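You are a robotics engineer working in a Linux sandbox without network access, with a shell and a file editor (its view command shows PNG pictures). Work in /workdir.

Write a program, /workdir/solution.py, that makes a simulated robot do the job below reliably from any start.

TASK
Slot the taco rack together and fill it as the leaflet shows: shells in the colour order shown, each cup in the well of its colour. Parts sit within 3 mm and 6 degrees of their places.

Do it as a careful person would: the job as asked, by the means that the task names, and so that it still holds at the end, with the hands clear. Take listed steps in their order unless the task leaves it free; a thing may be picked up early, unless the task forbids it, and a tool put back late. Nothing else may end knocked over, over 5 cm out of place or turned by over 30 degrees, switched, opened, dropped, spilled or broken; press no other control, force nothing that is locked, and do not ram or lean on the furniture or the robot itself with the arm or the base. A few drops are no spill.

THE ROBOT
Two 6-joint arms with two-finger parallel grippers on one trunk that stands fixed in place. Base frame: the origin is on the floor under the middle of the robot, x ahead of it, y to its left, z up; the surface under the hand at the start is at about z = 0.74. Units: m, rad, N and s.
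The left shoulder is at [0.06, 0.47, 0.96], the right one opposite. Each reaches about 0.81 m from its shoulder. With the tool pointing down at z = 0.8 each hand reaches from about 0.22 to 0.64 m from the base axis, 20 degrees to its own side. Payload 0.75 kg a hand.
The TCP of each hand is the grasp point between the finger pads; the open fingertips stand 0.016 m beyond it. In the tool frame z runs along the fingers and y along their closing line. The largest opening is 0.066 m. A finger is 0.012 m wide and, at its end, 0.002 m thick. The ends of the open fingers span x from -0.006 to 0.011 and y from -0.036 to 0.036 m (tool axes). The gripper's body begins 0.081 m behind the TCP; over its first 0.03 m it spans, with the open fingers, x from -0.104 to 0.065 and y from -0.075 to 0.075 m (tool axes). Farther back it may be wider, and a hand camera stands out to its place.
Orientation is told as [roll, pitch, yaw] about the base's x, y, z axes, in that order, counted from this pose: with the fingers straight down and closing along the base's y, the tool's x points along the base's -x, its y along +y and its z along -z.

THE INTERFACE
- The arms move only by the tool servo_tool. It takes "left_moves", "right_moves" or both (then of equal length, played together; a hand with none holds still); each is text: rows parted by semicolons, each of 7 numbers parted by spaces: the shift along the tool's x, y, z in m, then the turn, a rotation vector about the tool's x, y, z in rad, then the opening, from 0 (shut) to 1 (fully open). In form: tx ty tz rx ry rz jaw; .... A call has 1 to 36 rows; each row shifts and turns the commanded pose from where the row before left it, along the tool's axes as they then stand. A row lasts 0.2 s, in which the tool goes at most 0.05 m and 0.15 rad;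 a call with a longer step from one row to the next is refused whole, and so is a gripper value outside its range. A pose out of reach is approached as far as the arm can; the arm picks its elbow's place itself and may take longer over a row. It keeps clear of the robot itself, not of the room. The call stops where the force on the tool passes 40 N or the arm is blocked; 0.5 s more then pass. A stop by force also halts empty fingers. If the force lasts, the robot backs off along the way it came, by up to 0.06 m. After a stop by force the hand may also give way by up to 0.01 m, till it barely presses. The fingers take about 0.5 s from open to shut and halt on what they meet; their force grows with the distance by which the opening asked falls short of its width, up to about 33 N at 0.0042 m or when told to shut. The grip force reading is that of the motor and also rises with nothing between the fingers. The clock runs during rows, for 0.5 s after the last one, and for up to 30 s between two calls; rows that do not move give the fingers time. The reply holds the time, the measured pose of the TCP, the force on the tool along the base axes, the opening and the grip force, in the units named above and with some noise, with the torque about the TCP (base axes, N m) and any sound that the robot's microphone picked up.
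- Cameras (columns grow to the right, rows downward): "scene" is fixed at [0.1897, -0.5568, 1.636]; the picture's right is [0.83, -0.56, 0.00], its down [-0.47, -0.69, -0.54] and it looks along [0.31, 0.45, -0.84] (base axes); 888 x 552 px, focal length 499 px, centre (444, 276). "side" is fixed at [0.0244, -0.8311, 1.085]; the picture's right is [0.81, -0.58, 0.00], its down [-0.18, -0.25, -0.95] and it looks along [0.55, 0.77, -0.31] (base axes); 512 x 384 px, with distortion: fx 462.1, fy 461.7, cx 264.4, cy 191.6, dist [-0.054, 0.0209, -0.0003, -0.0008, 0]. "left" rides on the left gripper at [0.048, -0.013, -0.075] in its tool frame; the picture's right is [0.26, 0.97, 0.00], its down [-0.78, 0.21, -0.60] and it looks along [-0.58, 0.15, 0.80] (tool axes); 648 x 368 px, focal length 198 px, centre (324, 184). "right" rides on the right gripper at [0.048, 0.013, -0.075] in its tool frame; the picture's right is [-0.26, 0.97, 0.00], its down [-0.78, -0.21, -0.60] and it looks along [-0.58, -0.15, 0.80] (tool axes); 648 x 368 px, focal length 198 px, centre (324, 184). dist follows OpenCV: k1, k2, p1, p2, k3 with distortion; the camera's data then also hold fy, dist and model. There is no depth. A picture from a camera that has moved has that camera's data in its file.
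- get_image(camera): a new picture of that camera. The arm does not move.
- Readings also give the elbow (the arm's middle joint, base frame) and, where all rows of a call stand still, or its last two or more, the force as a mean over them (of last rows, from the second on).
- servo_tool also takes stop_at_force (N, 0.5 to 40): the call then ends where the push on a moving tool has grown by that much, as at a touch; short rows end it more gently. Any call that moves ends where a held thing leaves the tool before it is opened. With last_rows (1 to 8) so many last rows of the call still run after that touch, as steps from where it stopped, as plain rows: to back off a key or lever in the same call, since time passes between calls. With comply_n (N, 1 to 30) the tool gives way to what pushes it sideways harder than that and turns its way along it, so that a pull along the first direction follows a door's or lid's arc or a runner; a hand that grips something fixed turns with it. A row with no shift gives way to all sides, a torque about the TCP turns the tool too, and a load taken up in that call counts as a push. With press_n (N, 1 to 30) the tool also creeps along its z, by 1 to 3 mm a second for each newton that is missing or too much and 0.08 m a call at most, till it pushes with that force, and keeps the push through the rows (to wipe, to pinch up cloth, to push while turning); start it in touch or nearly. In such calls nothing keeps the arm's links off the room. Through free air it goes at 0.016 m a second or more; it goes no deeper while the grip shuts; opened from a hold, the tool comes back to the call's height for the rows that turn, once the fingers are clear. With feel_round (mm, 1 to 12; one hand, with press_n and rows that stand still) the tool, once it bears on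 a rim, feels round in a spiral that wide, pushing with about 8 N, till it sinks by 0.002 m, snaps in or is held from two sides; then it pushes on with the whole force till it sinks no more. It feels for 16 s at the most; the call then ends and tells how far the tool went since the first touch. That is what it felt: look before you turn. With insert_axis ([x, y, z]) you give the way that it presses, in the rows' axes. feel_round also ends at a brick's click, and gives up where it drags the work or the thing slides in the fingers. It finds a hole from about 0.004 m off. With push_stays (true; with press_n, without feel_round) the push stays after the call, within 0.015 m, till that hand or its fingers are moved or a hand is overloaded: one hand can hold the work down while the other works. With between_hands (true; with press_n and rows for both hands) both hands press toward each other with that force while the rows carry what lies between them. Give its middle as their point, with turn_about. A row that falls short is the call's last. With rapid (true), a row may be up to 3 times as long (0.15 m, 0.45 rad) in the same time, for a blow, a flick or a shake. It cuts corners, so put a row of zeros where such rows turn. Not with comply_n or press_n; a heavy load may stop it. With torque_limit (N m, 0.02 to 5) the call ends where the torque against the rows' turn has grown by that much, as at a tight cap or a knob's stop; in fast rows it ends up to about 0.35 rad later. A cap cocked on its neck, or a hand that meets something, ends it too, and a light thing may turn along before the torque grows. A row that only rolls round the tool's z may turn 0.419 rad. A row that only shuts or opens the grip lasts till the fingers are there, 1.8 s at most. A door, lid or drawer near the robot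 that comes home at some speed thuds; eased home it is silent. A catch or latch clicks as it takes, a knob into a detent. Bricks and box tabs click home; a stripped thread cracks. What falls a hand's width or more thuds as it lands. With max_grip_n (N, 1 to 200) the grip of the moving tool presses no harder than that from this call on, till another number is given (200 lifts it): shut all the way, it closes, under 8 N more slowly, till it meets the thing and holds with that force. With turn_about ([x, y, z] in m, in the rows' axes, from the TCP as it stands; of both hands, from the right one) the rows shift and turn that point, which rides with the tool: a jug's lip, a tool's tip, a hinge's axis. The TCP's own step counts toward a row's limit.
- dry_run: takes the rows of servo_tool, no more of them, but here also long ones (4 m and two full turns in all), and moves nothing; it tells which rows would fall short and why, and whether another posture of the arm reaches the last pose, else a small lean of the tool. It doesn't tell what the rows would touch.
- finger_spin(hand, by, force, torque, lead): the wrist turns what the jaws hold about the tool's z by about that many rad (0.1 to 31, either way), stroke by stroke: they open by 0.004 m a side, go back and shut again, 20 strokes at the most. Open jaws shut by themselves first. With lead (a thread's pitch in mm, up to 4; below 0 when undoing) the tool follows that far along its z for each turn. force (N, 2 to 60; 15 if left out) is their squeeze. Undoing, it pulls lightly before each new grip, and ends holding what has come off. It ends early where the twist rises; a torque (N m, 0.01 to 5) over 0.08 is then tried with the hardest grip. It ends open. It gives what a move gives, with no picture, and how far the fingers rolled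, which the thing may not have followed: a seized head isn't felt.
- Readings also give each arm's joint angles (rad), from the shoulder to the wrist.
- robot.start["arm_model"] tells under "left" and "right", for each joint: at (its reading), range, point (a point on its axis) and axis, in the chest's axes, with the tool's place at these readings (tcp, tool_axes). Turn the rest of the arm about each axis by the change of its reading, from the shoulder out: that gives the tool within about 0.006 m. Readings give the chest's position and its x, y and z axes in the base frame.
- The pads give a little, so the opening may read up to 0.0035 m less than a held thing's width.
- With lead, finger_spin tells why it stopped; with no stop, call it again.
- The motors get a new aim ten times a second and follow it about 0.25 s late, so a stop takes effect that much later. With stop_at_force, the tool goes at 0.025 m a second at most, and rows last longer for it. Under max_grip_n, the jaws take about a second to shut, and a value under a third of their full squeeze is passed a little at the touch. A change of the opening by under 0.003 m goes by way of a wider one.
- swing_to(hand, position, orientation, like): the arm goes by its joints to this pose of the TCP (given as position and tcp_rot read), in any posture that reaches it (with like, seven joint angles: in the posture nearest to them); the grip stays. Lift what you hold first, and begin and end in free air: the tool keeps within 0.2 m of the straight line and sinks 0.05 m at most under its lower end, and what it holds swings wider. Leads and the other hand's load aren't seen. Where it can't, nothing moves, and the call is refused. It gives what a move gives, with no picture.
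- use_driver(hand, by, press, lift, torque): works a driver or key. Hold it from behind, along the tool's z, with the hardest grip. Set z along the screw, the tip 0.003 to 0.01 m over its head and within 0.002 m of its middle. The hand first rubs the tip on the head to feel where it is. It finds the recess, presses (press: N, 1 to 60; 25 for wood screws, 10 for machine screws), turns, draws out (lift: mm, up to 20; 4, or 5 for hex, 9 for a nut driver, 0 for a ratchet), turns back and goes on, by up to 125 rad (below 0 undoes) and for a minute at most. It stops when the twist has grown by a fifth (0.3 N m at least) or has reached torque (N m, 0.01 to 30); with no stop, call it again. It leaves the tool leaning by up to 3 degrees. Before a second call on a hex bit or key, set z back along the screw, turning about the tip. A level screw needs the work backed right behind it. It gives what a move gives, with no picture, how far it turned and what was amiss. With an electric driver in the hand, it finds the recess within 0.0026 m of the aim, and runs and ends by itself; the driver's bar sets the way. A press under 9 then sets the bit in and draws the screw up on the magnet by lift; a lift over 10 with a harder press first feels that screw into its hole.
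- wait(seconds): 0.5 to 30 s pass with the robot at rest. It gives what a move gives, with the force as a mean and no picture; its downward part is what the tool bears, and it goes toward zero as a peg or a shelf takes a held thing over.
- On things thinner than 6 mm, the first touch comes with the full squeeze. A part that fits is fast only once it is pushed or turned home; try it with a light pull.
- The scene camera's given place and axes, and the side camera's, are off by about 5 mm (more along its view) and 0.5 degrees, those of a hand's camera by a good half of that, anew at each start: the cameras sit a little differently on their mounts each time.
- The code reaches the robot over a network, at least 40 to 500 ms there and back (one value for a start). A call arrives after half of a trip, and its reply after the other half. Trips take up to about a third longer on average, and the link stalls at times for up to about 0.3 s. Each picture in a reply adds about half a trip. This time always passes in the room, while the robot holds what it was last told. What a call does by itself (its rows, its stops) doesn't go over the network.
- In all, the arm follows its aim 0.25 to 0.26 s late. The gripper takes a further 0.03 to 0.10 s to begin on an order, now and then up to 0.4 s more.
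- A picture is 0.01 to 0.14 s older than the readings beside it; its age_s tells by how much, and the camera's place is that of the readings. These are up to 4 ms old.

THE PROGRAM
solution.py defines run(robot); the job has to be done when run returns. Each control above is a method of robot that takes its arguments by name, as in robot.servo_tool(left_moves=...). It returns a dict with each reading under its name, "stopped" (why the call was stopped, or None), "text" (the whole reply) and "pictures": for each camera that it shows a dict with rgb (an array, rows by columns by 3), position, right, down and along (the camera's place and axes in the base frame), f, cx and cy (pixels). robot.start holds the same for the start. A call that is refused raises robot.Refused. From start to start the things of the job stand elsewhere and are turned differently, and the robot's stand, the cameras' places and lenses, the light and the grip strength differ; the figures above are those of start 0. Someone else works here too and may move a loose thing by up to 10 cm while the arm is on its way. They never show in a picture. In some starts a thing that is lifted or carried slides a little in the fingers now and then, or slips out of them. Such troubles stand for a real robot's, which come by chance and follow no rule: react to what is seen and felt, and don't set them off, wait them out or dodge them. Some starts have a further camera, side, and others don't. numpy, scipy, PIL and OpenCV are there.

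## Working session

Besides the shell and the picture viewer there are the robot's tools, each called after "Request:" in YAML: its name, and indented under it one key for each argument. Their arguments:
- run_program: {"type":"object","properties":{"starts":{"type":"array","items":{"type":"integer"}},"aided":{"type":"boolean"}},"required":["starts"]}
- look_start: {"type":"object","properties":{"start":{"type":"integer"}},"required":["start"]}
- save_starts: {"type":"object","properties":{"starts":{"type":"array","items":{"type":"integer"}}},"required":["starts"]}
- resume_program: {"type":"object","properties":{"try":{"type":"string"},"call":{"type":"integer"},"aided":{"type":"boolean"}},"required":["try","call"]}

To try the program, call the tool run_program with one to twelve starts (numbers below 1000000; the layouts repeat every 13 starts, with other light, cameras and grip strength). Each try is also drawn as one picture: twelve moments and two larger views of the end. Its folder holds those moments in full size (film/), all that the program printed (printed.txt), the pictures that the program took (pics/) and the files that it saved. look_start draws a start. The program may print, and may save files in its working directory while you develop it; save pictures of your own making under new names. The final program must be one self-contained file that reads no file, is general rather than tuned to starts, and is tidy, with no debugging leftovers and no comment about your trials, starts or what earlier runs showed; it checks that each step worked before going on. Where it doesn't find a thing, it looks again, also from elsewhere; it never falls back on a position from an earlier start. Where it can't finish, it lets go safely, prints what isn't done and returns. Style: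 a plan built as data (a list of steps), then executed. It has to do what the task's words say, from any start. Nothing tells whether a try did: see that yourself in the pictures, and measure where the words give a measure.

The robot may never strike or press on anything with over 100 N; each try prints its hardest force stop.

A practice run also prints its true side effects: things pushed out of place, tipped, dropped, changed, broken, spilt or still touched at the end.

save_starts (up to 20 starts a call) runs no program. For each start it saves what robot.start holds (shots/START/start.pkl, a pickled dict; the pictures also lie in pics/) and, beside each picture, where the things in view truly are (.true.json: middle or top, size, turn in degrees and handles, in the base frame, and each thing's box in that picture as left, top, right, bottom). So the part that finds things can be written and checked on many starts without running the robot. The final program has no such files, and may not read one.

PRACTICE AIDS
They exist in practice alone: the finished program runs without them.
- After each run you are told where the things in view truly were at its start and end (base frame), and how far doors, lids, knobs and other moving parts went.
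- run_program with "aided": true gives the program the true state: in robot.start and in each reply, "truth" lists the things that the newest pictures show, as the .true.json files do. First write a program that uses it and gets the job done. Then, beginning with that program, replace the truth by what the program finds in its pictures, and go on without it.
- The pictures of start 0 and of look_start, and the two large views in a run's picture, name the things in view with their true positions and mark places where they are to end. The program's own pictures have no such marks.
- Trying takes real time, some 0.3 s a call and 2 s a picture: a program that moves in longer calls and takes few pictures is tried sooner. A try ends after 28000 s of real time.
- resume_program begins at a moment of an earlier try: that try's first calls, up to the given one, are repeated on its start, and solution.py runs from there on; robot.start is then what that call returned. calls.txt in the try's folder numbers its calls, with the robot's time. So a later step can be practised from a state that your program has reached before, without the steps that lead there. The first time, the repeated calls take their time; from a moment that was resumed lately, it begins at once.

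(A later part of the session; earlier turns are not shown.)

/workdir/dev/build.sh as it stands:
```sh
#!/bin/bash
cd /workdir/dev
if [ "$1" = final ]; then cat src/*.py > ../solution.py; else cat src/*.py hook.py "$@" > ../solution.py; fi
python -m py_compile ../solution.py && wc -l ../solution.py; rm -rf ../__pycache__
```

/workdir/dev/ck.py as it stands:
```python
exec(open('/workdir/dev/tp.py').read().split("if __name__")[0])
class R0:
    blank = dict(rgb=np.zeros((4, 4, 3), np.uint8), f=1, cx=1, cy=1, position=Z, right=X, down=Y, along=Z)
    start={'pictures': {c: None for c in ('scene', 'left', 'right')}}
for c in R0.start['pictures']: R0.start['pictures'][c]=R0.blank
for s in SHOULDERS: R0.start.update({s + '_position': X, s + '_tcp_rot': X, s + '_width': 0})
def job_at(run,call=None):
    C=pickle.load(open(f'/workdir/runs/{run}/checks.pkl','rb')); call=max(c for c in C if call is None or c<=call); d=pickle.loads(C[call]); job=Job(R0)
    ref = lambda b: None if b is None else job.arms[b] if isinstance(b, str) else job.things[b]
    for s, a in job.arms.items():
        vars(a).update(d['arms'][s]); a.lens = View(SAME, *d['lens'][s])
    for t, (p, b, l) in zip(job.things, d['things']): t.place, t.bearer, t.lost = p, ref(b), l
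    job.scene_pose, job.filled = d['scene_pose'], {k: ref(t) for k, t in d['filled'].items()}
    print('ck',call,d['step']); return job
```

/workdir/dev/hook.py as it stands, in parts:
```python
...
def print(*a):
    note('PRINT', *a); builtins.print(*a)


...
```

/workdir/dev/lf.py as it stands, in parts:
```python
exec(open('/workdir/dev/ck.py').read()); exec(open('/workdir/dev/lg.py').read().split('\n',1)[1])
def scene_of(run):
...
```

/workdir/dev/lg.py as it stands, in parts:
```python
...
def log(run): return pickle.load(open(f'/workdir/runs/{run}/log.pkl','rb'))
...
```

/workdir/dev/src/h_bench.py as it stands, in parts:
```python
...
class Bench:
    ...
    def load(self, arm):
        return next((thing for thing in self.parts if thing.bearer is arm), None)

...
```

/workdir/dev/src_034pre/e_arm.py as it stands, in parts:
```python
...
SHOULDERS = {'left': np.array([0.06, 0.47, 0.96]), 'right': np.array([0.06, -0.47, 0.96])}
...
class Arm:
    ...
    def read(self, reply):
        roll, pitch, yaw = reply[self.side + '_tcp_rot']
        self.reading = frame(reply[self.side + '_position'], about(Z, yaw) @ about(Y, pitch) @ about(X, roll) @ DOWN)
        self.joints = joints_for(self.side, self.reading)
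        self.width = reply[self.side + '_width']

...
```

```bash
cd /workdir/dev; export OMP_NUM_THREADS=1 OPENBLAS_NUM_THREADS=1; ./build.sh; (timeout 500 python mock.py 3 2>&1 | tail -8) & (timeout 500 python ps.py 0 0 1 2 3 4 5 6 7 8 9 10 11 12 2>&1 | cut -c1-400); wait
```

```text
2415 ../solution.py
0 0 OK trouble 0 lift 5 tug 2 haul 2 worst 5 maxleave 2.0 14s
1 1 OK trouble 0 lift 6 tug 0 haul 2 worst 2 maxleave 0.0 13s
2 2 OK trouble 0 lift 5 tug 0 haul 2 worst 5 maxleave 3.0 13s
3 3 OK trouble 0 lift 6 tug 2 haul 2 worst 9 maxleave 0.0 16s
4 4 OK trouble 0 lift 6 tug 0 haul 2 worst 3 maxleave 1.0 13s
5 5 OK trouble 0 lift 5 tug 3 haul 2 worst 2 maxleave 2.0 12s
6 6 OK trouble 0 lift 6 tug 3 haul 2 worst 5 maxleave 3.0 14s
7 7 OK trouble 0 lift 5 tug 0 haul 2 worst 2 maxleave 0.0 13s
8 8 OK trouble 0 lift 5 tug 1 haul 2 worst 6 maxleave 0.0 13s
9 9 OK trouble 0 lift 5 tug 0 haul 3 worst 3 maxleave 1.0 18s
10 10 OK trouble 0 lift 5 tug 0 haul 2 worst 6 maxleave 0.0 12s
11 11 OK trouble 0 lift 8 tug 0 haul 3 worst 5 maxleave 1.0 18s
12 12 OK trouble 0 lift 4 tug 0 haul 2 worst 4 maxleave 1.0 11s
peak MB 159
== mock 3
The taco rack is built and filled.
END -- -- -- -- 0,-1,0 0,-1,0 0,1,0 0,0,0 0,0,0 0,0,0
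[522 969s] wall 452 cpu 440 MB 330
pictures 216
```

```bash
cd /workdir/dev; ./build.sh; ls /workdir/runs | tail -3
```

```text
2415 ../solution.py
032_start155
032_start156
033_start149
```

Request:
run_program:
  starts: [157,158,159,160,161,162,163,164,165,166,167,168]
  aided: true

```text
start 157: the program ran to its end; ended at 803 s after 387 calls; force stops 0; side effects: none; picture: runs/034_start157/film.png
truly, at the start (base frame, m): taco board middle [0.622, -0.109, 0.749], turned -90.0 degrees; cross foot middle [0.571, 0.163, 0.767], turned -95.0 degrees; notched rail middle [0.577, 0.233, 0.768], turned -5.0 degrees; cross foot middle [0.568, 0.128, 0.767], turned -95.0 degrees; notched rail middle [0.574, 0.198, 0.768], turned -5.0 degrees; taco shell middle [0.678, -0.427, 0.771], turned 87.0 degrees; taco shell middle [0.433, -0.491, 0.771], turned -112.0 degrees; taco shell middle [0.292, -0.117, 0.771], turned -160.0 degrees; taco shell middle [0.41, -0.331, 0.771], turned -169.0 degrees; guacamole cup middle [0.572, -0.34, 0.76], turned -62.0 degrees; salsa cup middle [0.467, 0.027, 0.76], turned -112.0 degrees; slotted holder middle [0.572, 0.181, 0.751], turned -95.0 degrees
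truly, at the end (base frame, m): taco board middle [0.378, -0.105, 0.749], turned -166.0 degrees; cross foot middle [0.522, -0.068, 0.772], turned -165.0 degrees; notched rail middle [0.405, -0.067, 0.78], turned -165.0 degrees; cross foot middle [0.303, -0.124, 0.772], turned -166.0 degrees; notched rail middle [0.42, -0.125, 0.78], turned -165.0 degrees; taco shell middle [0.484, -0.077, 0.803], turned -165.0 degrees; taco shell middle [0.433, -0.491, 0.771], turned -112.0 degrees; taco shell middle [0.238, 0.079, 0.771], turned 165.0 degrees; taco shell middle [0.41, -0.331, 0.771], turned -169.0 degrees; guacamole cup middle [0.572, -0.34, 0.76], turned -62.0 degrees; salsa cup middle [0.315, -0.295, 0.76], turned -81.0 degrees; crank holder middle [0.36, 0.745, 0.786], turned -90.0 degrees
set in a yellow shell in bay 3: the right arm stopped: out of reach
set in a yellow shell in bay 3: the right arm stopped: out of reach
set in a yellow shell in bay 3: the right arm stopped: out of reach
set in a yellow shell in bay 3: the right arm stopped: out of reach
set in a yellow shell in bay 3: the right arm stopped: out of reach
set in a yellow shell in bay 3: the right arm stopped: out of reach
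Not done: set in a yellow shell in bay 3; set in a purple shell in bay 2; set in a purple shell in bay 4; set in the red cup; set in the green cup; check a yellow shell in bay 1; check a yellow shell in bay 3; check a purple shell in bay 2; check a purple shell in bay 4; check the red cup; check the green cup; take the hands away
END 0,-1,0 0,0,0 1,0,0 0,-1,0 1,-2,1 -- -- -- -- --
[387 802s] wall 1860 cpu 211 MB 392

start 158: the program ran to its end; ended at 1726 s after 653 calls; force stops 0; side effects: taco shell0 broken; picture: runs/034_start158/film.png
truly, at the start (base frame, m): taco board middle [0.634, -0.09, 0.749], turned -91.0 degrees; cross foot middle [0.58, 0.207, 0.767], turned -102.0 degrees; notched rail middle [0.595, 0.275, 0.768], turned -12.0 degrees; cross foot middle [0.572, 0.173, 0.767], turned -102.0 degrees; notched rail middle [0.587, 0.241, 0.768], turned -12.0 degrees; taco shell middle [0.7, -0.462, 0.771], turned -66.0 degrees; taco shell middle [0.634, -0.345, 0.771], turned -102.0 degrees; taco shell middle [0.477, -0.293, 0.771], turned 37.0 degrees; taco shell middle [0.492, -0.453, 0.771], turned 37.0 degrees; guacamole cup middle [0.46, 0.053, 0.76], turned -24.0 degrees; salsa cup middle [0.479, -0.097, 0.76], turned -12.0 degrees
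truly, at the end (base frame, m): taco board middle [0.488, -0.075, 0.749], turned -56.0 degrees; cross foot middle [0.404, 0.048, 0.772], turned -56.0 degrees; notched rail middle [0.442, -0.062, 0.78], turned -56.0 degrees; cross foot middle [0.531, -0.139, 0.772], turned -56.0 degrees; notched rail middle [0.492, -0.028, 0.78], turned -56.0 degrees; taco shell middle [-2.449, 10.45, -59.969], turned -56.0 degrees; taco shell middle [0.454, -0.025, 0.803], turned -56.0 degrees; taco shell middle [0.425, 0.017, 0.803], turned 125.0 degrees; taco shell middle [0.51, -0.107, 0.803], turned 123.0 degrees; guacamole cup middle [0.531, -0.201, 0.771], turned 161.0 degrees; salsa cup middle [0.589, -0.161, 0.771], turned 38.0 degrees
slide the board to where the rack can be built: the board has been moved
check a yellow shell in bay 3: the yellow shell did not come up
check a yellow shell in bay 3: not found: yellow shell
check a yellow shell in bay 3: not found: yellow shell
check a yellow shell in bay 3: not found: yellow shell
check a yellow shell in bay 3: not found: yellow shell
check a yellow shell in bay 3: not found: yellow shell
Not done: check a yellow shell in bay 3; check a purple shell in bay 2; check a purple shell in bay 4; check the red cup; check the green cup; take the hands away
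END 0,-1,0 0,0,0 -1,0,0 -1,-1,0 -1,-1,1 -- 1,0,1 0,0,1 -1,1,0 0,0,0
[653 1725s] wall 3119 cpu 369 MB 413

start 159: the simulator could not run this start; take another

start 160: the program ran to its end; ended at 1778 s after 723 calls; force stops 0; side effects: none; picture: runs/034_start160/film.png
truly, at the start (base frame, m): taco board middle [0.594, -0.055, 0.749], turned 85.0 degrees; cross foot middle [0.457, 0.241, 0.767], turned -110.0 degrees; notched rail middle [0.481, 0.307, 0.768], turned -20.0 degrees; cross foot middle [0.446, 0.208, 0.767], turned -110.0 degrees; notched rail middle [0.469, 0.274, 0.768], turned -20.0 degrees; taco shell middle [0.401, -0.274, 0.771], turned -179.0 degrees; taco shell middle [0.645, -0.378, 0.771], turned -108.0 degrees; taco shell middle [0.328, -0.058, 0.771], turned -169.0 degrees; taco shell middle [0.599, -0.285, 0.771], turned -86.0 degrees; guacamole cup middle [0.442, 0.106, 0.76], turned 164.0 degrees; salsa cup middle [0.439, -0.103, 0.76], turned -33.0 degrees; slotted holder middle [0.463, 0.258, 0.751], turned -110.0 degrees
truly, at the end (base frame, m): taco board middle [0.359, -0.079, 0.749], turned 59.0 degrees; cross foot middle [0.399, -0.014, 0.772], turned -121.0 degrees; notched rail middle [0.314, -0.095, 0.78], turned 59.0 degrees; cross foot middle [0.281, -0.207, 0.772], turned -121.0 degrees; notched rail middle [0.365, -0.126, 0.78], turned 59.0 degrees; taco shell middle [0.301, -0.175, 0.803], turned -121.0 degrees; taco shell middle [0.379, -0.046, 0.803], turned -121.0 degrees; taco shell middle [0.353, -0.089, 0.803], turned -121.0 degrees; taco shell middle [0.326, -0.131, 0.803], turned -121.0 degrees; guacamole cup middle [0.456, 0.011, 0.771], turned 120.0 degrees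; salsa cup middle [0.396, 0.048, 0.771], turned 55.0 degrees; slotted holder middle [0.464, 0.258, 0.751], turned -110.0 degrees; turntable middle [0.525, -0.615, 0.759], turned -90.0 degrees; crank middle [0.38, 0.768, 0.795], turned -90.0 degrees
slide the board to where the rack can be built: the green cup has been moved
slide the board to where the rack can be built: the left arm stopped: out of reach
set in a yellow shell in bay 1: the yellow shell would not go in
The taco rack is built and filled.
END -1,1,0 -1,-1,0 -1,1,0 -1,0,0 -1,0,1 -1,0,1 -1,2,1 0,0,1 -1,-1,0 -1,-2,0
[723 1777s] wall 3350 cpu 461 MB 393

start 161: the program ran to its end; ended at 1509 s after 597 calls; force stops 0; side effects: none; picture: runs/034_start161/film.png
truly, at the start (base frame, m): taco board middle [0.543, -0.087, 0.749], turned -77.0 degrees; cross foot middle [0.551, 0.184, 0.767], turned -89.0 degrees; notched rail middle [0.55, 0.254, 0.768], turned 1.0 degrees; cross foot middle [0.552, 0.149, 0.767], turned -89.0 degrees; notched rail middle [0.551, 0.219, 0.768], turned 1.0 degrees; taco shell middle [0.688, -0.524, 0.771], turned 176.0 degrees; taco shell middle [0.728, -0.364, 0.771], turned -96.0 degrees; taco shell middle [0.578, -0.451, 0.771], turned -109.0 degrees; taco shell middle [0.394, -0.393, 0.771], turned 38.0 degrees; guacamole cup middle [0.332, -0.16, 0.76], turned -108.0 degrees; salsa cup middle [0.353, -0.068, 0.76], turned -55.0 degrees; slotted holder middle [0.551, 0.202, 0.751], turned -89.0 degrees
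truly, at the end (base frame, m): taco board middle [0.461, -0.158, 0.749], turned -76.0 degrees; cross foot middle [0.425, -0.014, 0.772], turned -76.0 degrees; notched rail middle [0.482, -0.116, 0.78], turned -76.0 degrees; cross foot middle [0.481, -0.233, 0.772], turned -76.0 degrees; notched rail middle [0.424, -0.13, 0.78], turned -76.0 degrees; taco shell middle [0.459, -0.147, 0.803], turned -76.0 degrees; taco shell middle [0.469, -0.197, 0.803], turned -75.0 degrees; taco shell middle [0.434, -0.051, 0.803], turned -76.0 degrees; taco shell middle [0.446, -0.099, 0.803], turned 104.0 degrees; guacamole cup middle [0.46, -0.291, 0.771], turned -33.0 degrees; salsa cup middle [0.527, -0.273, 0.771], turned -25.0 degrees; crank middle [0.38, 0.718, 0.795], turned -90.0 degrees; crank holder middle [0.36, 0.745, 0.786], turned -90.0 degrees
The taco rack is built and filled.
END 1,0,0 1,1,0 0,1,0 0,0,0 1,0,1 0,1,1 0,0,1 1,-2,1 -1,1,0 0,2,0
[597 1508s] wall 2897 cpu 351 MB 411

start 162: the program ran to its end; ended at 1370 s after 566 calls; force stops 0; side effects: none; picture: runs/034_start162/film.png
truly, at the start (base frame, m): taco board middle [0.527, -0.012, 0.749], turned -89.0 degrees; cross foot middle [0.553, 0.345, 0.767], turned -90.0 degrees; notched rail middle [0.552, 0.415, 0.768], turned 0.0 degrees; cross foot middle [0.553, 0.31, 0.767], turned -90.0 degrees; notched rail middle [0.552, 0.38, 0.768], turned 0.0 degrees; taco shell middle [0.54, -0.362, 0.771], turned 83.0 degrees; taco shell middle [0.714, -0.289, 0.771], turned 3.0 degrees; taco shell middle [0.516, -0.245, 0.771], turned -91.0 degrees; taco shell middle [0.326, -0.121, 0.771], turned 71.0 degrees; guacamole cup middle [0.365, 0.043, 0.76], turned 114.0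 degrees; salsa cup middle [0.396, 0.277, 0.76], turned 75.0 degrees; slotted holder middle [0.553, 0.362, 0.751], turned -90.0 degrees
truly, at the end (base frame, m): taco board middle [0.406, -0.08, 0.749], turned 161.0 degrees; cross foot middle [0.333, -0.055, 0.772], turned 161.0 degrees; notched rail middle [0.43, -0.119, 0.78], turned 162.0 degrees; cross foot middle [0.547, -0.127, 0.772], turned 161.0 degrees; notched rail middle [0.45, -0.062, 0.78], turned 162.0 degrees; taco shell middle [0.416, -0.083, 0.803], turned 161.0 degrees; taco shell middle [0.368, -0.068, 0.803], turned -18.0 degrees; taco shell middle [0.51, -0.116, 0.803], turned -18.0 degrees; taco shell middle [0.463, -0.099, 0.803], turned 162.0 degrees; guacamole cup middle [0.296, -0.006, 0.771], turned 22.0 degrees; salsa cup middle [0.273, -0.072, 0.771], turned -32.0 degrees; turntable middle [0.525, -0.515, 0.759], turned -90.0 degrees; slotted holder middle [0.552, 0.363, 0.751], turned -90.0 degrees
set in the green cup: the green cup has been moved
The taco rack is built and filled.
END 0,-1,0 0,0,0 0,-1,0 1,-1,0 1,0,1 1,0,1 1,-1,1 1,1,1 0,1,0 0,1,0
[566 1370s] wall 2788 cpu 331 MB 398

start 163: the simulator could not run this start; take another

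start 164: the program ran to its end; ended at 1318 s after 521 calls; force stops 0; side effects: none; picture: runs/034_start164/film.png
truly, at the start (base frame, m): taco board middle [0.583, -0.089, 0.749], turned -98.0 degrees; cross foot middle [0.518, 0.205, 0.767], turned -58.0 degrees; notched rail middle [0.481, 0.265, 0.768], turned 32.0 degrees; cross foot middle [0.536, 0.176, 0.767], turned -58.0 degrees; notched rail middle [0.499, 0.235, 0.768], turned 32.0 degrees; taco shell middle [0.671, -0.513, 0.771], turned 10.0 degrees; taco shell middle [0.669, -0.351, 0.771], turned 87.0 degrees; taco shell middle [0.475, -0.349, 0.771], turned -93.0 degrees; taco shell middle [0.318, -0.392, 0.771], turned 15.0 degrees; guacamole cup middle [0.415, -0.26, 0.76], turned 62.0 degrees; salsa cup middle [0.384, -0.04, 0.76], turned 123.0 degrees; slotted holder middle [0.509, 0.22, 0.751], turned -58.0 degrees
truly, at the end (base frame, m): taco board middle [0.419, -0.08, 0.749], turned 160.0 degrees; cross foot middle [0.347, -0.053, 0.772], turned 159.0 degrees; notched rail middle [0.443, -0.12, 0.78], turned -20.0 degrees; cross foot middle [0.559, -0.131, 0.772], turned 160.0 degrees; notched rail middle [0.464, -0.064, 0.78], turned -20.0 degrees; taco shell middle [0.431, -0.084, 0.803], turned 159.0 degrees; taco shell middle [0.383, -0.067, 0.803], turned 160.0 degrees; taco shell middle [0.523, -0.118, 0.803], turned -20.0 degrees; taco shell middle [0.476, -0.101, 0.803], turned -20.0 degrees; guacamole cup middle [0.312, -0.002, 0.771], turned 12.0 degrees; salsa cup middle [0.287, -0.067, 0.771], turned 118.0 degrees; crank middle [0.38, 0.718, 0.795], turned -90.0 degrees; slotted holder middle [0.505, 0.226, 0.751], turned -58.0 degrees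; crank holder middle [0.36, 0.745, 0.786], turned -90.0 degrees
The taco rack is built and filled.
END 0,0,0 0,-1,0 -1,0,0 0,-1,0 0,0,1 -2,0,1 0,0,1 -1,0,1 0,-2,0 -1,-2,0
[521 1318s] wall 2698 cpu 334 MB 398

start 165: the simulator could not run this start; take another

start 166: the simulator could not run this start; take another

start 167: the program ran to its end; ended at 1137 s after 441 calls; force stops 0; side effects: taco shell0 broken; taco shell2 broken; bit~0/7 is still touched; picture: runs/034_start167/film.png
truly, at the start (base frame, m): taco board middle [0.6, 0.082, 0.749], turned -70.0 degrees; cross foot middle [0.502, 0.351, 0.767], turned -92.0 degrees; notched rail middle [0.505, 0.421, 0.768], turned -2.0 degrees; cross foot middle [0.501, 0.316, 0.767], turned -92.0 degrees; notched rail middle [0.504, 0.386, 0.768], turned -2.0 degrees; taco shell middle [0.605, -0.277, 0.771], turned -36.0 degrees; taco shell middle [0.63, -0.158, 0.771], turned -98.0 degrees; taco shell middle [0.324, -0.04, 0.771], turned -106.0 degrees; taco shell middle [0.436, -0.298, 0.771], turned 55.0 degrees; guacamole cup middle [0.365, 0.103, 0.76], turned -130.0 degrees; salsa cup middle [0.511, -0.152, 0.76], turned -11.0 degrees; slotted holder middle [0.503, 0.368, 0.751], turned -92.0 degrees
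truly, at the end (base frame, m): taco board middle [0.399, -0.093, 0.749], turned 175.0 degrees; cross foot middle [0.322, -0.086, 0.772], turned -5.0 degrees; notched rail middle [0.432, -0.125, 0.78], turned 175.0 degrees; cross foot middle [0.547, -0.105, 0.772], turned -5.0 degrees; notched rail middle [0.437, -0.066, 0.78], turned 175.0 degrees; taco shell middle [-2.45, 10.65, -59.969], turned -5.0 degrees; taco shell middle [0.248, 0.076, 0.771], turned 45.0 degrees; taco shell middle [-0.45, 10.65, -59.969], turned -135.0 degrees; taco shell middle [0.436, -0.298, 0.771], turned 55.0 degrees; guacamole cup middle [0.252, 0.304, 0.76], turned 81.0 degrees; salsa cup middle [0.347, -0.347, 0.76], turned -71.0 degrees; slotted holder middle [0.503, 0.369, 0.751], turned -92.0 degrees; turntable middle [0.575, -0.465, 0.759], turned -90.0 degrees
set in a yellow shell in bay 1: the yellow shell is not in the fingers
set in a yellow shell in bay 1: the yellow shell did not come up
set in a yellow shell in bay 1: the yellow shell is not where it was
set in a yellow shell in bay 1: the yellow shell is not where it was
set in a yellow shell in bay 1: the yellow shell is not where it was
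set in a yellow shell in bay 1: the yellow shell is not where it was
Not done: set in a yellow shell in bay 1; set in a yellow shell in bay 3; set in a purple shell in bay 2; set in a purple shell in bay 4; set in the red cup; set in the green cup; check a yellow shell in bay 1; check a yellow shell in bay 3; check a purple shell in bay 2; check a purple shell in bay 4; check the red cup; check the green cup; take the hands away
END 1,-1,0 0,0,0 0,0,0 0,-1,0 -- -- -- -- -- --
[441 1136s] wall 2344 cpu 223 MB 395

start 168: the program ran to its end; ended at 1701 s after 666 calls; force stops 0; side effects: none; picture: runs/034_start168/film.png
truly, at the start (base frame, m): taco board middle [0.6, -0.078, 0.749], turned -86.0 degrees; cross foot middle [0.531, 0.207, 0.767], turned -57.0 degrees; notched rail middle [0.493, 0.266, 0.768], turned 33.0 degrees; cross foot middle [0.549, 0.178, 0.767], turned -57.0 degrees; notched rail middle [0.512, 0.237, 0.768], turned 33.0 degrees; taco shell middle [0.62, -0.465, 0.771], turned -107.0 degrees; taco shell middle [0.655, -0.338, 0.771], turned 48.0 degrees; taco shell middle [0.359, -0.293, 0.771], turned 93.0 degrees; taco shell middle [0.502, -0.341, 0.771], turned -171.0 degrees; guacamole cup middle [0.402, -0.155, 0.76], turned -116.0 degrees; salsa cup middle [0.451, -0.018, 0.76], turned 68.0 degrees; slotted holder middle [0.521, 0.222, 0.751], turned -57.0 degrees
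truly, at the end (base frame, m): taco board middle [0.397, -0.058, 0.749], turned -38.0 degrees; cross foot middle [0.278, 0.034, 0.772], turned 142.0 degrees; notched rail middle [0.386, -0.012, 0.78], turned -38.0 degrees; cross foot middle [0.456, -0.104, 0.772], turned 142.0 degrees; notched rail middle [0.349, -0.059, 0.78], turned -38.0 degrees; taco shell middle [0.387, -0.05, 0.803], turned -38.0 degrees; taco shell middle [0.427, -0.082, 0.803], turned 142.0 degrees; taco shell middle [0.309, 0.012, 0.803], turned 142.0 degrees; taco shell middle [0.346, -0.02, 0.803], turned 142.0 degrees; guacamole cup middle [0.476, -0.164, 0.771], turned -35.0 degrees; salsa cup middle [0.52, -0.109, 0.771], turned 60.0 degrees; slotted holder middle [0.519, 0.225, 0.751], turned -57.0 degrees; turntable middle [0.525, -0.615, 0.759], turned -90.0 degrees; crank middle [0.38, 0.768, 0.795], turned -90.0 degrees
set in a yellow shell in bay 3: the yellow shell is not where it was
set in the green cup: the green cup does not sit well
The taco rack is built and filled.
END -1,-1,0t4 -2,0,0t4 -1,0,0 -1,-1,0 -1,1,1 -2,0,1 -3,-1,1! -1,0,1 0,1,0 -1,0,0
[666 1701s] wall 3181 cpu 407 MB 375
```

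```bash
cd /workdir/dev; cat s.sh; grep -n "STEP set in a yellow shell in bay 3" /workdir/runs/034_start157/notes.txt; awk '/STEP set in a yellow shell in bay 3/{f=1} f' /workdir/runs/034_start157/notes.txt | cut -c1-220 | head -50
```

```text
#!/bin/bash
# s.sh RUN from to [all]: short notes
awk -F'[][ ]' -v a=$2 -v b=$3 '$2>=a && $2<=b' /workdir/runs/$1/notes.txt | { [ -n "$4" ] && cat || grep -v "settle\|  fit"; } | sed 's/ d \[[^]]*\]\[[^]]*\]//; s/ B T.*//; s/ [0-9]*s\]/]/; s/  */ /g; s/ bias.*//' | cut -c1-130
222:[324 670s] STEP set in a yellow shell in bay 3
[324 670s] STEP set in a yellow shell in bay 3
[324 670s] pick yellow shell right cost 3.82 grip 1 [23.9  7.8]
[327 692s]   fit r yellow shell merit 0.67 sup 0.82 99 [-1.   1.8 -0.1][-0.   0.   0.2] T[ 0  0 -1] y0 t0
[329 694s]   fit r yellow shell merit 0.62 sup 0.63 86 [ 0.7 -0.8 -0.1][-0.   0.  -0.6] T[ 0 -1 -1] y-0 t0
[330 698s]   settle r 1 [-0.2 -0.1 -1.1][ 0.   0.1 -0. ] bias [1.  1.7 3.2][ 0.3  0.1 -0. ]
[331 701s] PRINT set in a yellow shell in bay 3: the right arm stopped: out of reach
[333 706s] swing right
[334 706s] RECOVERED
[334 706s] pick yellow shell right cost 3.88 grip 1 [23.9  7.9]
[336 708s]   fit r yellow shell merit 0.65 sup 0.75 92 [-1.4  0.6 -0.1][-0.  -0.   0.8] T[ 0  1 -1] y0 t0
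[338 711s]   fit r yellow shell merit 0.59 sup 0.55 79 [ 0.3  0.5 -0.1][0.  0.  0.4] T[ 0  1 -1] y1 t0
[341 719s]   settle r 3 [ 1.1 -0.9 -1.5][-0. -0.  0.] bias [0.8 1.2 2.2][ 0.2 -0.2  0. ]
[342 721s] PRINT set in a yellow shell in bay 3: the right arm stopped: out of reach
[344 726s] swing right
[345 727s] RECOVERED
[345 727s] pick yellow shell right cost 3.96 grip 1 [23.7  8. ]
[347 729s]   fit r yellow shell merit 0.66 sup 0.80 97 [-0.   0.1 -0. ][ 0.  -0.   0.1] T[ 1  1 -1] y1 t0
[349 732s]   fit r yellow shell merit 0.59 sup 0.55 77 [ 0.   0.3 -0.1][0. 0. 0.] T[ 1  1 -1] y1 t0
[350 735s]   settle r 1 [ 0.4 -0.9 -1.8][-0.1  0.2  0. ] bias [0. 0. 0.][0. 0. 0.]
[351 737s] PRINT set in a yellow shell in bay 3: the right arm stopped: out of reach
[353 741s] swing right
[354 743s] RECOVERED
[354 743s] pick yellow shell right cost 3.87 grip 1 [23.7  8. ]
[356 745s]   fit r yellow shell merit 0.66 sup 0.79 96 [-0.1 -0.8 -0. ][-0.  -0.  -0.5] T[ 0  1 -1] y0 t0
[358 747s]   fit r yellow shell merit 0.60 sup 0.58 80 [ 1.2 -1.2 -0.1][-0.   0.  -0.8] T[-1 -1 -1] y-0 t0
[361 755s]   settle r 3 [-0.1 -1.3 -1.6][-0.   0.2 -0.2] bias [0.7 1.7 3.2][ 0.3 -0.1  0. ]
[362 757s] PRINT set in a yellow shell in bay 3: the right arm stopped: out of reach
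[364 761s] swing right
[365 762s] RECOVERED
[365 762s] pick yellow shell right cost 3.90 grip 1 [23.9  7.8]
[367 764s]   fit r yellow shell merit 0.64 sup 0.76 92 [-0.7  1.4 -0.1][-0.   0.   0.5] T[ 0  0 -1] y0 t0
[369 766s]   fit r yellow shell merit 0.65 sup 0.68 96 [ 1.5 -0.8 -0. ][-0.   0.  -0.5] T[ 0 -1 -1] y-0 t0
[371 771s]   settle r 2 [ 0.9 -0.5 -0.7][0.2 0.2 0.3] bias [0.9 1.4 1. ][0.1 0.  0.2]
[372 773s] PRINT set in a yellow shell in bay 3: the right arm stopped: out of reach
[374 778s] swing right
[375 779s] RECOVERED
[375 779s] pick yellow shell right cost 3.81 grip 1 [23.9  7.9]
[377 780s]   fit r yellow shell merit 0.64 sup 0.79 96 [-1.3  0.6 -0.1][-0.   0.   0.3] T[ 0  0 -1] y0 t0
[379 784s]   fit r yellow shell merit 0.61 sup 0.60 84 [ 0.4 -1.  -0.1][-0.   0.  -0.5] T[-1 -1 -1] y-1 t0
[381 789s]   settle r 2 [-0.7 -0.7 -0.6][-0.2  0.  -0.2] bias [-0.4  1.1  1.6][ 0.2 -0.1  0.1]
[382 790s] PRINT set in a yellow shell in bay 3: the right arm stopped: out of reach
[382 790s] STEP put everything down and take the hands away
[384 795s] swing right
[385 796s] RECOVERED
[386 802s] PRINT Not done: set in a yellow shell in bay 3; set in a purple shell in bay 2; set in a purple shell in bay 4; set in the red cup; set in the green cup; check a yellow shell in bay 1; check a yellow shell in 
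[387 802s] PRINT END 0,-1,0 0,0,0 1,0,0 0,-1,0 1,-2,1 -- -- -- -- --
[387 802s] wall 1860 cpu 211 MB 392
```

```bash
cd /workdir/dev; cat src/e_arm.py
```

```text
# ---------------------------------------------------------------- the arms

SHOULDERS = {'left': np.array([0.06, 0.47, 0.96]), 'right': np.array([0.06, -0.47, 0.96])}
UPPER_ARM, FOREARM, HAND, CRANK = 0.30585, 0.300, 0.1997, 0.1962
JOINT_LOW = np.array([-2.9, -1.7, 0.1, -2.1, 0.27, -2.85])
JOINT_HIGH = np.array([2.9, 1.14, 3.0, 2.1, 2.12, 2.85])
JOINT_ROOM = np.array([0.2, 0.2, 0.1, 0.8, 0.33, 1.0])
REACH = 0.578
OPEN = 0.066
DOWN = np.diag([-1.0, 1.0, -1.0])
WIND_UP = np.array([5, 14, 8, 6, 6, 6]) * 1e-3
BIAS_LIMITS = np.array([0.015] * 3 + [0.03] * 3)
OFFSET_SIZES = np.array([0.02, 0.015, 0.015, 0.04, 0.04, 0.08])


class Trouble(Exception):
    """Something did not go as it should."""


def links_at(side, joints):
    """The poses of the upper arm, the forearm and the tool, each with z along it."""
    upper = frame(SHOULDERS[side], about(Z, joints[0]) @ about(Y, joints[1] + CRANK))
    fore = upper @ frame(Z * UPPER_ARM, about(Y, joints[2] - CRANK))
    hand = fore @ frame(Z * FOREARM, about(Z, joints[3]) @ about(Y, joints[4]) @ about(Z, joints[5]))
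    return upper, fore, hand @ frame(Z * HAND)


def tool_at(side, joints):
    return links_at(side, joints)[2]


def wrist_of(side, tools):
    return tools[..., :3, 3] - HAND * tools[..., :3, 2] - SHOULDERS[side]


def joints_for(side, tools):
    x, y, z = np.moveaxis(wrist_of(side, tools), -1, 0)
    bend = np.arccos(np.clip((x * x + y * y + z * z - UPPER_ARM ** 2 - FOREARM ** 2) / (2 * UPPER_ARM * FOREARM), -1, 1))
    swing = np.arctan2(y, x)
    lift = np.arctan2(np.hypot(x, y), z) - np.arctan2(FOREARM * np.sin(bend), UPPER_ARM + FOREARM * np.cos(bend))
    hand = about(Y, -lift - bend) @ about(Z, -swing) @ tools[..., :3, :3]
    return np.stack([swing, lift - CRANK, bend + CRANK, np.arctan2(hand[..., 1, 2], hand[..., 0, 2]),
                     np.arccos(np.clip(hand[..., 2, 2], -1, 1)), np.arctan2(hand[..., 2, 1], -hand[..., 2, 0])], -1)


def strain(side, tools, spare=0.0):
    """How awkward poses are for the arm; endless where it can't take them, even with the spare share of its margins."""
    stretch = np.linalg.norm(wrist_of(side, tools), axis=-1)
    costs, near = np.full(stretch.shape, np.inf), stretch < REACH + 0.01 * spare
    joints = joints_for(side, tools[near])
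    rooms = np.minimum(joints - JOINT_LOW, JOINT_HIGH - joints)
    costs[near] = crowding(REACH - stretch[near], -0.01 * spare, 0.03) + crowding(rooms, -0.07 * spare, JOINT_ROOM).sum(-1)
    return costs


def smooth(side, poses):
    """Whether the arm can go through the poses with no joint having to jump."""
    return abs(np.diff(joints_for(side, np.array(poses)), axis=0)).max(initial=0) < 0.4


def within_reach(side, tool):
    """The pose, drawn toward the shoulder as far as the arm's length asks."""
    wrist = wrist_of(side, tool)
    over = norm(wrist[:2]) - np.sqrt(max((REACH - MM) ** 2 - wrist[2] ** 2, 0))
    return frame(np.r_[-unit(wrist[:2]) * max(over, 0), 0]) @ tool


def lag(joints, way):
    """How far each joint's aim must lead it, against weight and friction, when it turns that way."""
    out = UPPER_ARM * np.sin(joints[1] + CRANK) + FOREARM * np.sin(joints[1] + joints[2])
    return (np.array([0, 1.5 - 43 * out, -4, 0, 0, 0]) + way * np.array([2, 2 + 27 * out, 6.7, 3.3, 3, 2])) * 1e-3


def pointing(position, heading, tilt=0.0):
    """A tool pose with the camera behind it, looking along the heading, and the fingers tilted that way."""
    return frame(position, about(Z, heading) @ about(Y, -tilt) @ DOWN)


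def twist_and_lean(side, tool):
    """The tool's turn about the vertical, counted round from the arm's bearing, and its lean within that."""
    rotation = tool[:3, :3] @ DOWN
    wrist = wrist_of(side, tool)
    bearing = np.arctan2(wrist[1], wrist[0])
    twist = bearing + wrap(np.arctan2(rotation[1, 0] - rotation[0, 1], rotation[0, 0] + rotation[1, 1]) - bearing)
    return np.r_[twist, turn_of(about(Z, -twist) @ rotation)]


def shares(count):
    """Shares of a way that start and end gently."""
    return (1 - np.cos(np.pi * np.arange(1, count + 1) / count)) / 2


def line(start, end, pace=0.02):
    """Poses on the straight way between two, with at most about pace metres from one to the next."""
    step = gap(start, end)
    count = int(np.ceil(1.5 * max(norm(step[:3]), 0.3 * norm(step[3:]), 1e-6) / pace))
    return [nudged(start, step * share) for share in shares(count)]


def steady_line(start, end, pace):
    """Poses on the straight way between two, evenly spaced."""
    step = gap(start, end)
    count = int(np.ceil(max(norm(step[:3]), 0.15 * norm(step[3:]), 1e-6) / pace))
    return [nudged(start, step * (index + 1) / count) for index in range(count)]


def route(side, start, end, pace=0.03):
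    """Poses on a way that stays within reach and unwinds the wrist; what is upright at both ends stays so."""
    ends = np.array([np.r_[(wrist_of(side, tool) + SHOULDERS[side])[:2], tool[2, 3], twist_and_lean(side, tool)]
                     for tool in (start, end)])
    step = ends[1] - ends[0]
    length = max(norm(step[:3]), norm(end[:3, 3] - start[:3, 3]), 0.3 * norm(step[3:]), 1e-6)
    poses = []
    for share in shares(int(np.ceil(1.5 * length / pace))):
        x, y, z, twist, *lean = ends[0] + step * share
        rotation = about(Z, twist) @ turn(lean) @ DOWN
        poses.append(within_reach(side, frame((x + HAND * rotation[0, 2], y + HAND * rotation[1, 2], z), rotation)))
    return poses


def joint_route(side, start, end, pace=0.08):
    """Poses on the way on which all joints turn evenly."""
    first, last = joints_for(side, np.array([start, end]))
    count = int(np.ceil(1.5 * max(*abs(last - first) * (1.6, 1.6, 1.2, 1, 1, 0.8), 1e-6) / pace))
    return [tool_at(side, first + (last - first) * share) for share in shares(count)]


def drawn_mount(side):
    s = 1 if side == 'left' else -1
    return camera_pose({'position': (0.0482, -0.0126 * s, -0.0745), 'right': (0.2560 * s, 0.9667, 0),
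                        'down': (-0.7757, 0.2053 * s, -0.5968), 'along': (-0.5769, 0.1528 * s, 0.8024)})


class Arm:
    """One arm with its camera. Poses are true ones: the offsets of the joints' readings are allowed for."""

    def __init__(self, robot, side):
        self.robot, self.side, self.sign = robot, side, 1 if side == 'left' else -1
        self.offsets, self.bias, self.way = np.zeros(6), np.zeros(6), np.zeros(6)
        self.mount, self.gain, self.jaw = drawn_mount(side), None, 1.0
        self.lens = Picture(robot.start['pictures'][side], SAME)
        self.read(robot.start)
        self.lose_track()

    def read(self, reply):
        roll, pitch, yaw = reply[self.side + '_tcp_rot']
        self.reading = frame(reply[self.side + '_position'], about(Z, yaw) @ about(Y, pitch) @ about(X, roll) @ DOWN)
        self.joints = joints_for(self.side, self.reading)
        self.width = reply[self.side + '_width']

    def lose_track(self):
        """Go on from the measured pose, where the robot's commanded pose isn't known."""
        self.aim, self.goal, self.passed, self.on_track = self.reading, self.pose, self.joints, False

    def swing(self, pose):
        """Go to a pose by the joints, through free air; the commanded pose is known again after that."""
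        joints = joints_for(self.side, pose) - self.offsets
        aim = tool_at(self.side, joints + lag(joints, 0))
        orientation = Rotation.from_matrix(aim[:3, :3] @ DOWN).as_euler('xyz')
        posture = np.insert(joints * (-self.sign, 1, 1, -self.sign, 1, -self.sign), 2, 0)
        self.read(self.robot.swing_to(hand=self.side, position=aim[:3, 3].tolist(), orientation=orientation.tolist(),
                                      like=posture.tolist()))
        self.aim, self.goal, self.passed, self.bias, self.on_track = aim, pose, joints, np.zeros(6), True

    @property
    def pose(self):
        return tool_at(self.side, self.joints + self.offsets)

    @property
    def bodies(self):
        upper, fore, tool = links_at(self.side, self.joints + self.offsets)
        return [(LINK, upper), (LINK, fore)] + hand_bodies(self.width, tool)

    def send(self, aims):
        """Command the poses, one a row, and take the readings after them."""
        rows, last = [], self.aim
        for aim in aims:
            step = gap(last, aim)
            count = int(np.ceil(max(norm(step[:3]) / 0.048, norm(step[3:]) / 0.145, 1e-9)))
            for _ in range(count):
                local = (step.reshape(2, 3) @ last[:3, :3]).ravel() / count
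                last = nudged(last, step / count)
                rows.append((' '.join(f'{value:.6f}' for value in (*local, self.jaw)), last))
        for first in range(0, len(rows), 36):
            texts, poses = zip(*rows[first:first + 36])
            reply = self.robot.servo_tool(**{self.side + '_moves': ';'.join(texts)})
            self.read(reply)
            self.aim = poses[-1]
            if reply['stopped'] or 'out of reach' in reply['text']:
                self.lose_track()
                raise Trouble(f'the {self.side} arm stopped: {reply["stopped"] or "out of reach"}')

    def follow(self, poses):
        """Go through the poses, leading each joint by its lag."""
        if np.isinf(strain(self.side, np.array(poses[-1:]), spare=1)).any() or not smooth(self.side, poses):
            raise Trouble(f'the {self.side} arm cannot reach there')
        aims = []
        for pose in poses:
            wanted = joints_for(self.side, nudged(pose, self.bias)) - self.offsets
            moves = abs(wanted - self.passed) > 1.5e-3
            self.way = np.where(moves, np.sign(wanted - self.passed), self.way)
            self.passed = np.where(moves, wanted, self.passed)
            aims.append(tool_at(self.side, wanted + lag(wanted, self.way)))
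        self.goal = poses[-1]
        self.send(aims)

    def shift(self, pose, pace=0.02):
        self.follow(line(self.goal, pose, pace))

    def settle(self, pose, tolerance, tries=5):
        """Bring the hand within the tolerance of a pose in free air, each joint set to carry on downward."""
        joints = joints_for(self.side, pose)
        wind_up = WIND_UP * np.where(joints_for(self.side, raised(pose, -0.01)) - joints < -1.5e-3, -1, 1)
        run_in = [tool_at(self.side, joints - wind_up * share) for share in (1, 1, 0.6, 0.3, 0.1, 0)]
        for attempt in range(tries):
            self.follow(line(self.goal, run_in[0], 0.012)[:-1] + run_in)
            miss = gap(self.pose, pose)
            if max(norm(miss[:3] * (1, 1, 0.4)), norm(miss[3:] * (0.05, 0.05, 0.12))) < tolerance * (1 + attempt / 5):
                return
            self.bias = np.clip(self.bias + (0.8 if attempt == 0 else 0.55) * miss, -BIAS_LIMITS, BIAS_LIMITS)

    def relax(self):
        """Stop pushing sideways on what the hand touches, and press down on it only lightly."""
        pose = raised(self.pose, -1.5 * MM)
        self.passed = joints_for(self.side, nudged(pose, self.bias)) - self.offsets
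        self.follow([pose])

    def set_jaws(self, width, wait=True):
        self.jaw = float(np.clip(width / OPEN, 0, 1))
        if wait:
            self.send([self.aim] * 2)

    def view_from(self, tool):
        return View(tool @ self.mount, self.lens.f, self.lens.centre, self.lens.size, [*pair(FINGERS, OPEN, tool), TRUNK])

    def look(self):
        reply = self.robot.get_image(camera=self.side)
        data, camera = reply['pictures'][self.side], self.pose @ self.mount
        blockers = [*pair(FINGERS, self.width, self.pose), TRUNK]
        if self.gain is None:
            self.gain = Picture(data, camera, blockers=blockers).table_gain()
        return Picture(data, camera, self.gain, blockers)

    def wobble(self, pose, scale=1.0):
        """How far a pose that this hand's camera sees may be off through the hand's own pose."""
        return freedom(pose, self.pose, [0.7 * MM] * 3 + [0.25 * DEG] * 3) * scale


def find_mount(side, pictures, widths):
    """Where a camera truly sits on its hand, from the fingers in its pictures; also the share of edges that agree."""
    drawn_at, fits = drawn_mount(side), []
    shifts = np.array(list(itertools.product(np.arange(-11, 11.1) * MM, repeat=3)))
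    scores = -0.002 * (shifts ** 2).sum(1) / (3 * MM) ** 2
    for picture, width in zip(pictures, widths):
        picture.pose, picture.blockers = drawn_at, []
        marks = visible_marks(picture, pair(FINGER_EDGES, width), SAME, pitch=8.0)
        pixels, normals = picture.project(marks.point + shifts[:, None]), cast(picture, marks, SAME)[1]
        scores += contrast(picture, marks, pixels, normals, 3).mean(1) / len(pictures)
    for shift in shifts[np.argsort(-scores)[:8]]:
        pose, rough, slack, supports = SAME, frame(shift), freedom(SAME, drawn_at, [3 * MM] * 3 + [0.25 * DEG] * 3), []
        for picture, width in zip(pictures, widths):
            fit = refine(picture, pair(FINGER_EDGES, width), pose, slack, rough)
            pose, rough, slack = fit.pose, fit.pose, fit.slack
            supports.append(fit.support)
        fits.append((inverse(pose) @ drawn_at, np.mean(supports)))
    return max(fits, key=lambda fit: fit[1])


def find_offsets(sightings, board):
    """The offsets of both arms' joint readings, the board's pose, and the misfit of each sighting of it.

    A sighting holds the side, the joint readings and the board's pose in the tool frame.
    """
    def unpack(values):
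        offsets = dict(zip(SHOULDERS, values[:12].reshape(2, 6) * OFFSET_SIZES))
        return offsets, nudged(board, np.r_[values[12:14] * 12 * MM, 0, 0, 0, values[14] * 2 * DEG])

    def misfits(values):
        offsets, pose = unpack(values)
        return np.array([gap(tool_at(side, joints + offsets[side]), pose @ inverse(seen))
                         for side, joints, seen in sightings]) / ([0.6 * MM] * 3 + [0.2 * DEG] * 3)

    values = least_squares(lambda v: np.r_[misfits(v).ravel(), v], np.zeros(15), loss='soft_l1').x
    return (*unpack(values), np.sqrt((misfits(values) ** 2).mean(1)))
```

```bash
cd /workdir/dev; export OMP_NUM_THREADS=1 OPENBLAS_NUM_THREADS=1; cat > /tmp/a.py <<'EOF'
exec(open('/workdir/dev/lg.py').read())
L=log('034_start157')
for c in (330,331,342,351): print(c,L[c][0],L[c][2]['text'][:900].replace('\n',' | '),'\n')
L=log('034_start160')
for c,(n,k,r) in enumerate(L):
    if 'out of reach' in r.get('text',''): print(c,n,r['text'][:900].replace('\n',' | '))
EOF
python /tmp/a.py; grep -l "out of reach" /workdir/runs/0[23]*/notes.txt; grep -n "put down" /workdir/runs/034_start157/notes.txt; ./s.sh 034_start160 0 140 | grep -n -B8 -A4 "out of reach"
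```

```text
330 servo_tool clock: 698.4 | left_position: [0.2249, 0.4239, 1.0077] | left_tcp_rot: [0.031, -0.019, -0.033] | left_force: [0.5, -0.1, -0.8] | left_ft_torque: [-0.03, 0.0, 0.02] | left_width: 0.0656 | left_finger_force: 0.2 | left_joint angles: [0.314, -0.634, 0.0, 2.304, -0.037, 1.461, 0.284] | left_elbow: [-0.063, 0.5102, 1.237] | right_position: [0.2349, 0.0742, 0.8267] | right_tcp_rot: [-0.026, -0.211, 1.335] | right_force: [1.3, 1.6, 0.8] | right_ft_torque: [-0.06, 0.01, 0.01] | right_width: 0.0451 | right_finger_force: 0.1 | right_joint angles: [1.264, 0.768, 0.0, 1.187, -0.014, 0.974, -0.065] | right_elbow: [0.1359, -0.2311, 1.135] | right joints allow a turn about the tool's z of: [3.142, -2.967] | chest position: [0.0001, -0.0001, 0.9599] | chest axes: [[1.0, 0.0, 0.0], [0.0, 1.0, 0.0], [0.0, 0.0, 1.0]] 

331 servo_tool clock: 700.6 | left_position: [0.225, 0.4239, 1.0079] | left_tcp_rot: [0.031, -0.021, -0.033] | left_force: [0.6, -0.3, -0.7] | left_ft_torque: [-0.01, -0.03, 0.06] | left_width: 0.0656 | left_finger_force: 0.0 | left_joint angles: [0.314, -0.634, 0.0, 2.304, -0.037, 1.461, 0.284] | left_elbow: [-0.063, 0.5102, 1.237] | right_position: [0.2339, 0.0745, 0.7941] | right_tcp_rot: [-0.025, -0.213, 1.335] | right_force: [0.0, 0.1, 1.1] | right_ft_torque: [-0.11, -0.01, 0.0] | right_width: 0.0451 | right_finger_force: 0.1 | right_joint angles: [1.265, 0.819, 0.0, 1.208, -0.014, 0.901, -0.061] | right_elbow: [0.1378, -0.2219, 1.1211] | right hand out of reach, approached as far as the arm can: row 7 (row 7: the arm would meet the robot's body; short by 0.006 m and 0.0 rad) | right joints allow a turn about the tool's z of: [0.0, -2.967] | chest position: [0.0001, -0.0001, 0.9599] | chest axes: [[1.0, 0.0, 0.0], [0.0, 1.0, 0.0], [0.0, 

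342 servo_tool clock: 721.4 | left_position: [0.2251, 0.4249, 1.0085] | left_tcp_rot: [0.031, -0.022, -0.034] | left_force: [-0.2, -0.4, 0.3] | left_ft_torque: [-0.02, 0.01, 0.01] | left_width: 0.0656 | left_finger_force: 0.0 | left_joint angles: [0.309, -0.635, 0.0, 2.302, -0.037, 1.463, 0.279] | left_elbow: [-0.0639, 0.51, 1.2372] | right_position: [0.2345, 0.0748, 0.7934] | right_tcp_rot: [-0.028, -0.211, 1.358] | right_force: [0.3, 0.7, 0.5] | right_ft_torque: [-0.12, -0.02, 0.01] | right_width: 0.0451 | right_finger_force: 0.1 | right_joint angles: [1.264, 0.822, 0.0, 1.204, -0.01, 0.902, -0.087] | right_elbow: [0.1388, -0.2219, 1.1209] | right hand out of reach, approached as far as the arm can: row 7 (row 7: the arm would meet the robot's body; short by 0.006 m and 0.0 rad) | right joints allow a turn about the tool's z of: [0.0, -2.793] | chest position: [0.0001, -0.0001, 0.9599] | chest axes: [[1.0, 0.0, 0.0], [0.0, 1.0, 0.0], [0.0, 

351 servo_tool clock: 736.8 | left_position: [0.2251, 0.4251, 1.0088] | left_tcp_rot: [0.031, -0.024, -0.034] | left_force: [0.2, 0.4, -0.4] | left_ft_torque: [-0.02, 0.01, 0.03] | left_width: 0.0656 | left_finger_force: 0.0 | left_joint angles: [0.309, -0.637, 0.0, 2.302, -0.037, 1.463, 0.279] | left_elbow: [-0.0639, 0.51, 1.2372] | right_position: [0.2338, 0.0737, 0.7941] | right_tcp_rot: [-0.024, -0.206, 1.358] | right_force: [0.0, 0.5, 1.1] | right_ft_torque: [-0.08, -0.02, -0.01] | right_width: 0.0451 | right_finger_force: 0.1 | right_joint angles: [1.264, 0.82, 0.0, 1.203, -0.005, 0.911, -0.091] | right_elbow: [0.1391, -0.222, 1.121] | right hand out of reach, approached as far as the arm can: row 6 (row 6: the arm would meet the robot's body; short by 0.003 m and 0.0 rad) | right joints allow a turn about the tool's z of: [0.0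, -2.967] | chest position: [0.0001, -0.0001, 0.9599] | chest axes: [[1.0, 0.0, 0.0], [0.0, 1.0, 0.0], [0.0, 0 

131 servo_tool clock: 301.9 | left_position: [0.5902, 0.1646, 0.7675] | left_tcp_rot: [-0.073, -0.506, -0.972] | left_force: [1.4, 0.0, -0.9] | left_mean force: [1.29, -0.48, -0.56] | left_ft_torque: [0.06, 0.09, -0.03] | left_width: 0.04 | left_finger_force: 0.0 | left_joint angles: [0.419, 0.923, 0.0, 1.176, 0.51, 0.705, -0.909] | left_elbow: [0.311, 0.3579, 1.093] | left hand out of reach, approached as far as the arm can: row 1 (row 1: the arm can't take that pose from this posture; short by 0.0 m and 0.052 rad) | right_position: [0.2227, -0.4165, 1.0011] | right_tcp_rot: [0.007, -0.026, 0.058] | right_force: [0.8, 0.4, 0.0] | right_mean force: [0.23, 0.27, 0.11] | right_ft_torque: [-0.03, -0.05, 0.03] | right_width: 0.0638 | right_finger_force: 0.0 | right_joint angles: [0.318, -0.642, 0.0, 2.33, 0.0, 1.428, 0.26] | right_elbow: [-0.0651, -0.511, 1.2359] | left joints allow a turn about the tool's z of: [2.094, -3.84] | chest position: [0
/workdir/runs/024_start4/notes.txt
/workdir/runs/025_start132/notes.txt
/workdir/runs/034_start157/notes.txt
/workdir/runs/034_start160/notes.txt
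41:[49 140s] put down yellow shell [24.  8.]
49:[65 166s] put down red cup [ 31.5 -29.5]
44-[94] meas green cup 1 sup 0.70 sig 0.76 T[ 3 -6 0] y0 t0
45-[94] put down green cup [31.5 25.5]
46-[96] let go
47-[108] shut 19.10 [ 1.4 -1.7 3.1][ 0.2 -0.2 -0.6]
48-[112] cand board 0.76 [53 -1] T[-5 -5 0] y-0 t0 | 0.49 [57 -2] T[ -1 -42 0] y16 t0 | 0.43 [44 15] T[-160 88 0] y89 t0
49-[117] haul (21.1, array([38.5, 4.5]), 9, 'left', (0.04, np.float64(2.0966227112321505)), 14, [])
50-[125] shut 19.10 [ 0.3 -1.7 3.2][ 0.1 -0.5 -0.3]
51-[129] cand board 0.75 [50 2] T[-3 -6 0] y-1 t0 | 0.49 [53 1] T[ 0 -36 0] y13 t0 | 0.49 [48 4] T[-12 21 0] y-14 t0
52:[131] PRINT slide the board to where the rack can be built: the left arm stopped: out of reach
53-[133] swing left
54-[134] RECOVERED
55-[134] haul (18.5, array([38.5, 4.5]), 13, 'left', (0.04, np.float64(2.0966227112321505)), 14, [])
```

```bash
cd /workdir/dev; export OMP_NUM_THREADS=1 OPENBLAS_NUM_THREADS=1; grep -n "TRUNK\|LINK =\|FURNITURE\|WRIST =\|PALM" src/c_kit.py; cat > /tmp/a.py <<'EOF'
exec(open('/workdir/dev/lg.py').read())
import re,os
R=[]
for f in sorted(glob.glob('/workdir/runs/03[124]*/log.pkl')+glob.glob('/workdir/runs/025*/log.pkl')):
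    L=pickle.load(open(f,'rb'))
    for c,(n,k,r) in enumerate(L):
        if n=='servo_tool':
            for s in SHOULDERS:
                if s+'_moves' in k:
                    q=r[s+'_joint angles'] if s+'_joint angles' in r else r[s+'_joint_angles']
                    R.append((f.split('/')[-2],c,s,q,'robot\'s body' in r['text'],r[s+'_position']))
pickle.dump(R,open('/tmp/cfg.pkl','wb')); print(len(R),sum(x[4] for x in R))
EOF
time python /tmp/a.py
```

```text
81:PALM = Shape(prism(oblong(0.169, 0.150, (-0.0195, 0)), -0.130, -0.081))
82:WRIST = Shape(prism(circle(0.055, count=8), -0.260, -0.130))
83:LINK = Shape(prism(circle(0.05, count=8), -0.04, 0.33))
84:TRUNK = (Shape(prism(oblong(0.4, 1.6, (TABLE_FRONT - 0.2, 0)), TABLE, 0.838)), SAME)
85:FURNITURE = [(Shape(prism(oblong(2, 3), TABLE - 0.04, TABLE)), SAME), TRUNK]
86:PALM_POINTS = np.vstack([spread_over(PALM, 0.03), WRIST.corners])
96:    return pair(FINGERS, width, tool) + [(PALM, tool), (WRIST, tool)]
11142 7
real	0m4.155s
user	0m2.098s
sys	0m1.731s
```

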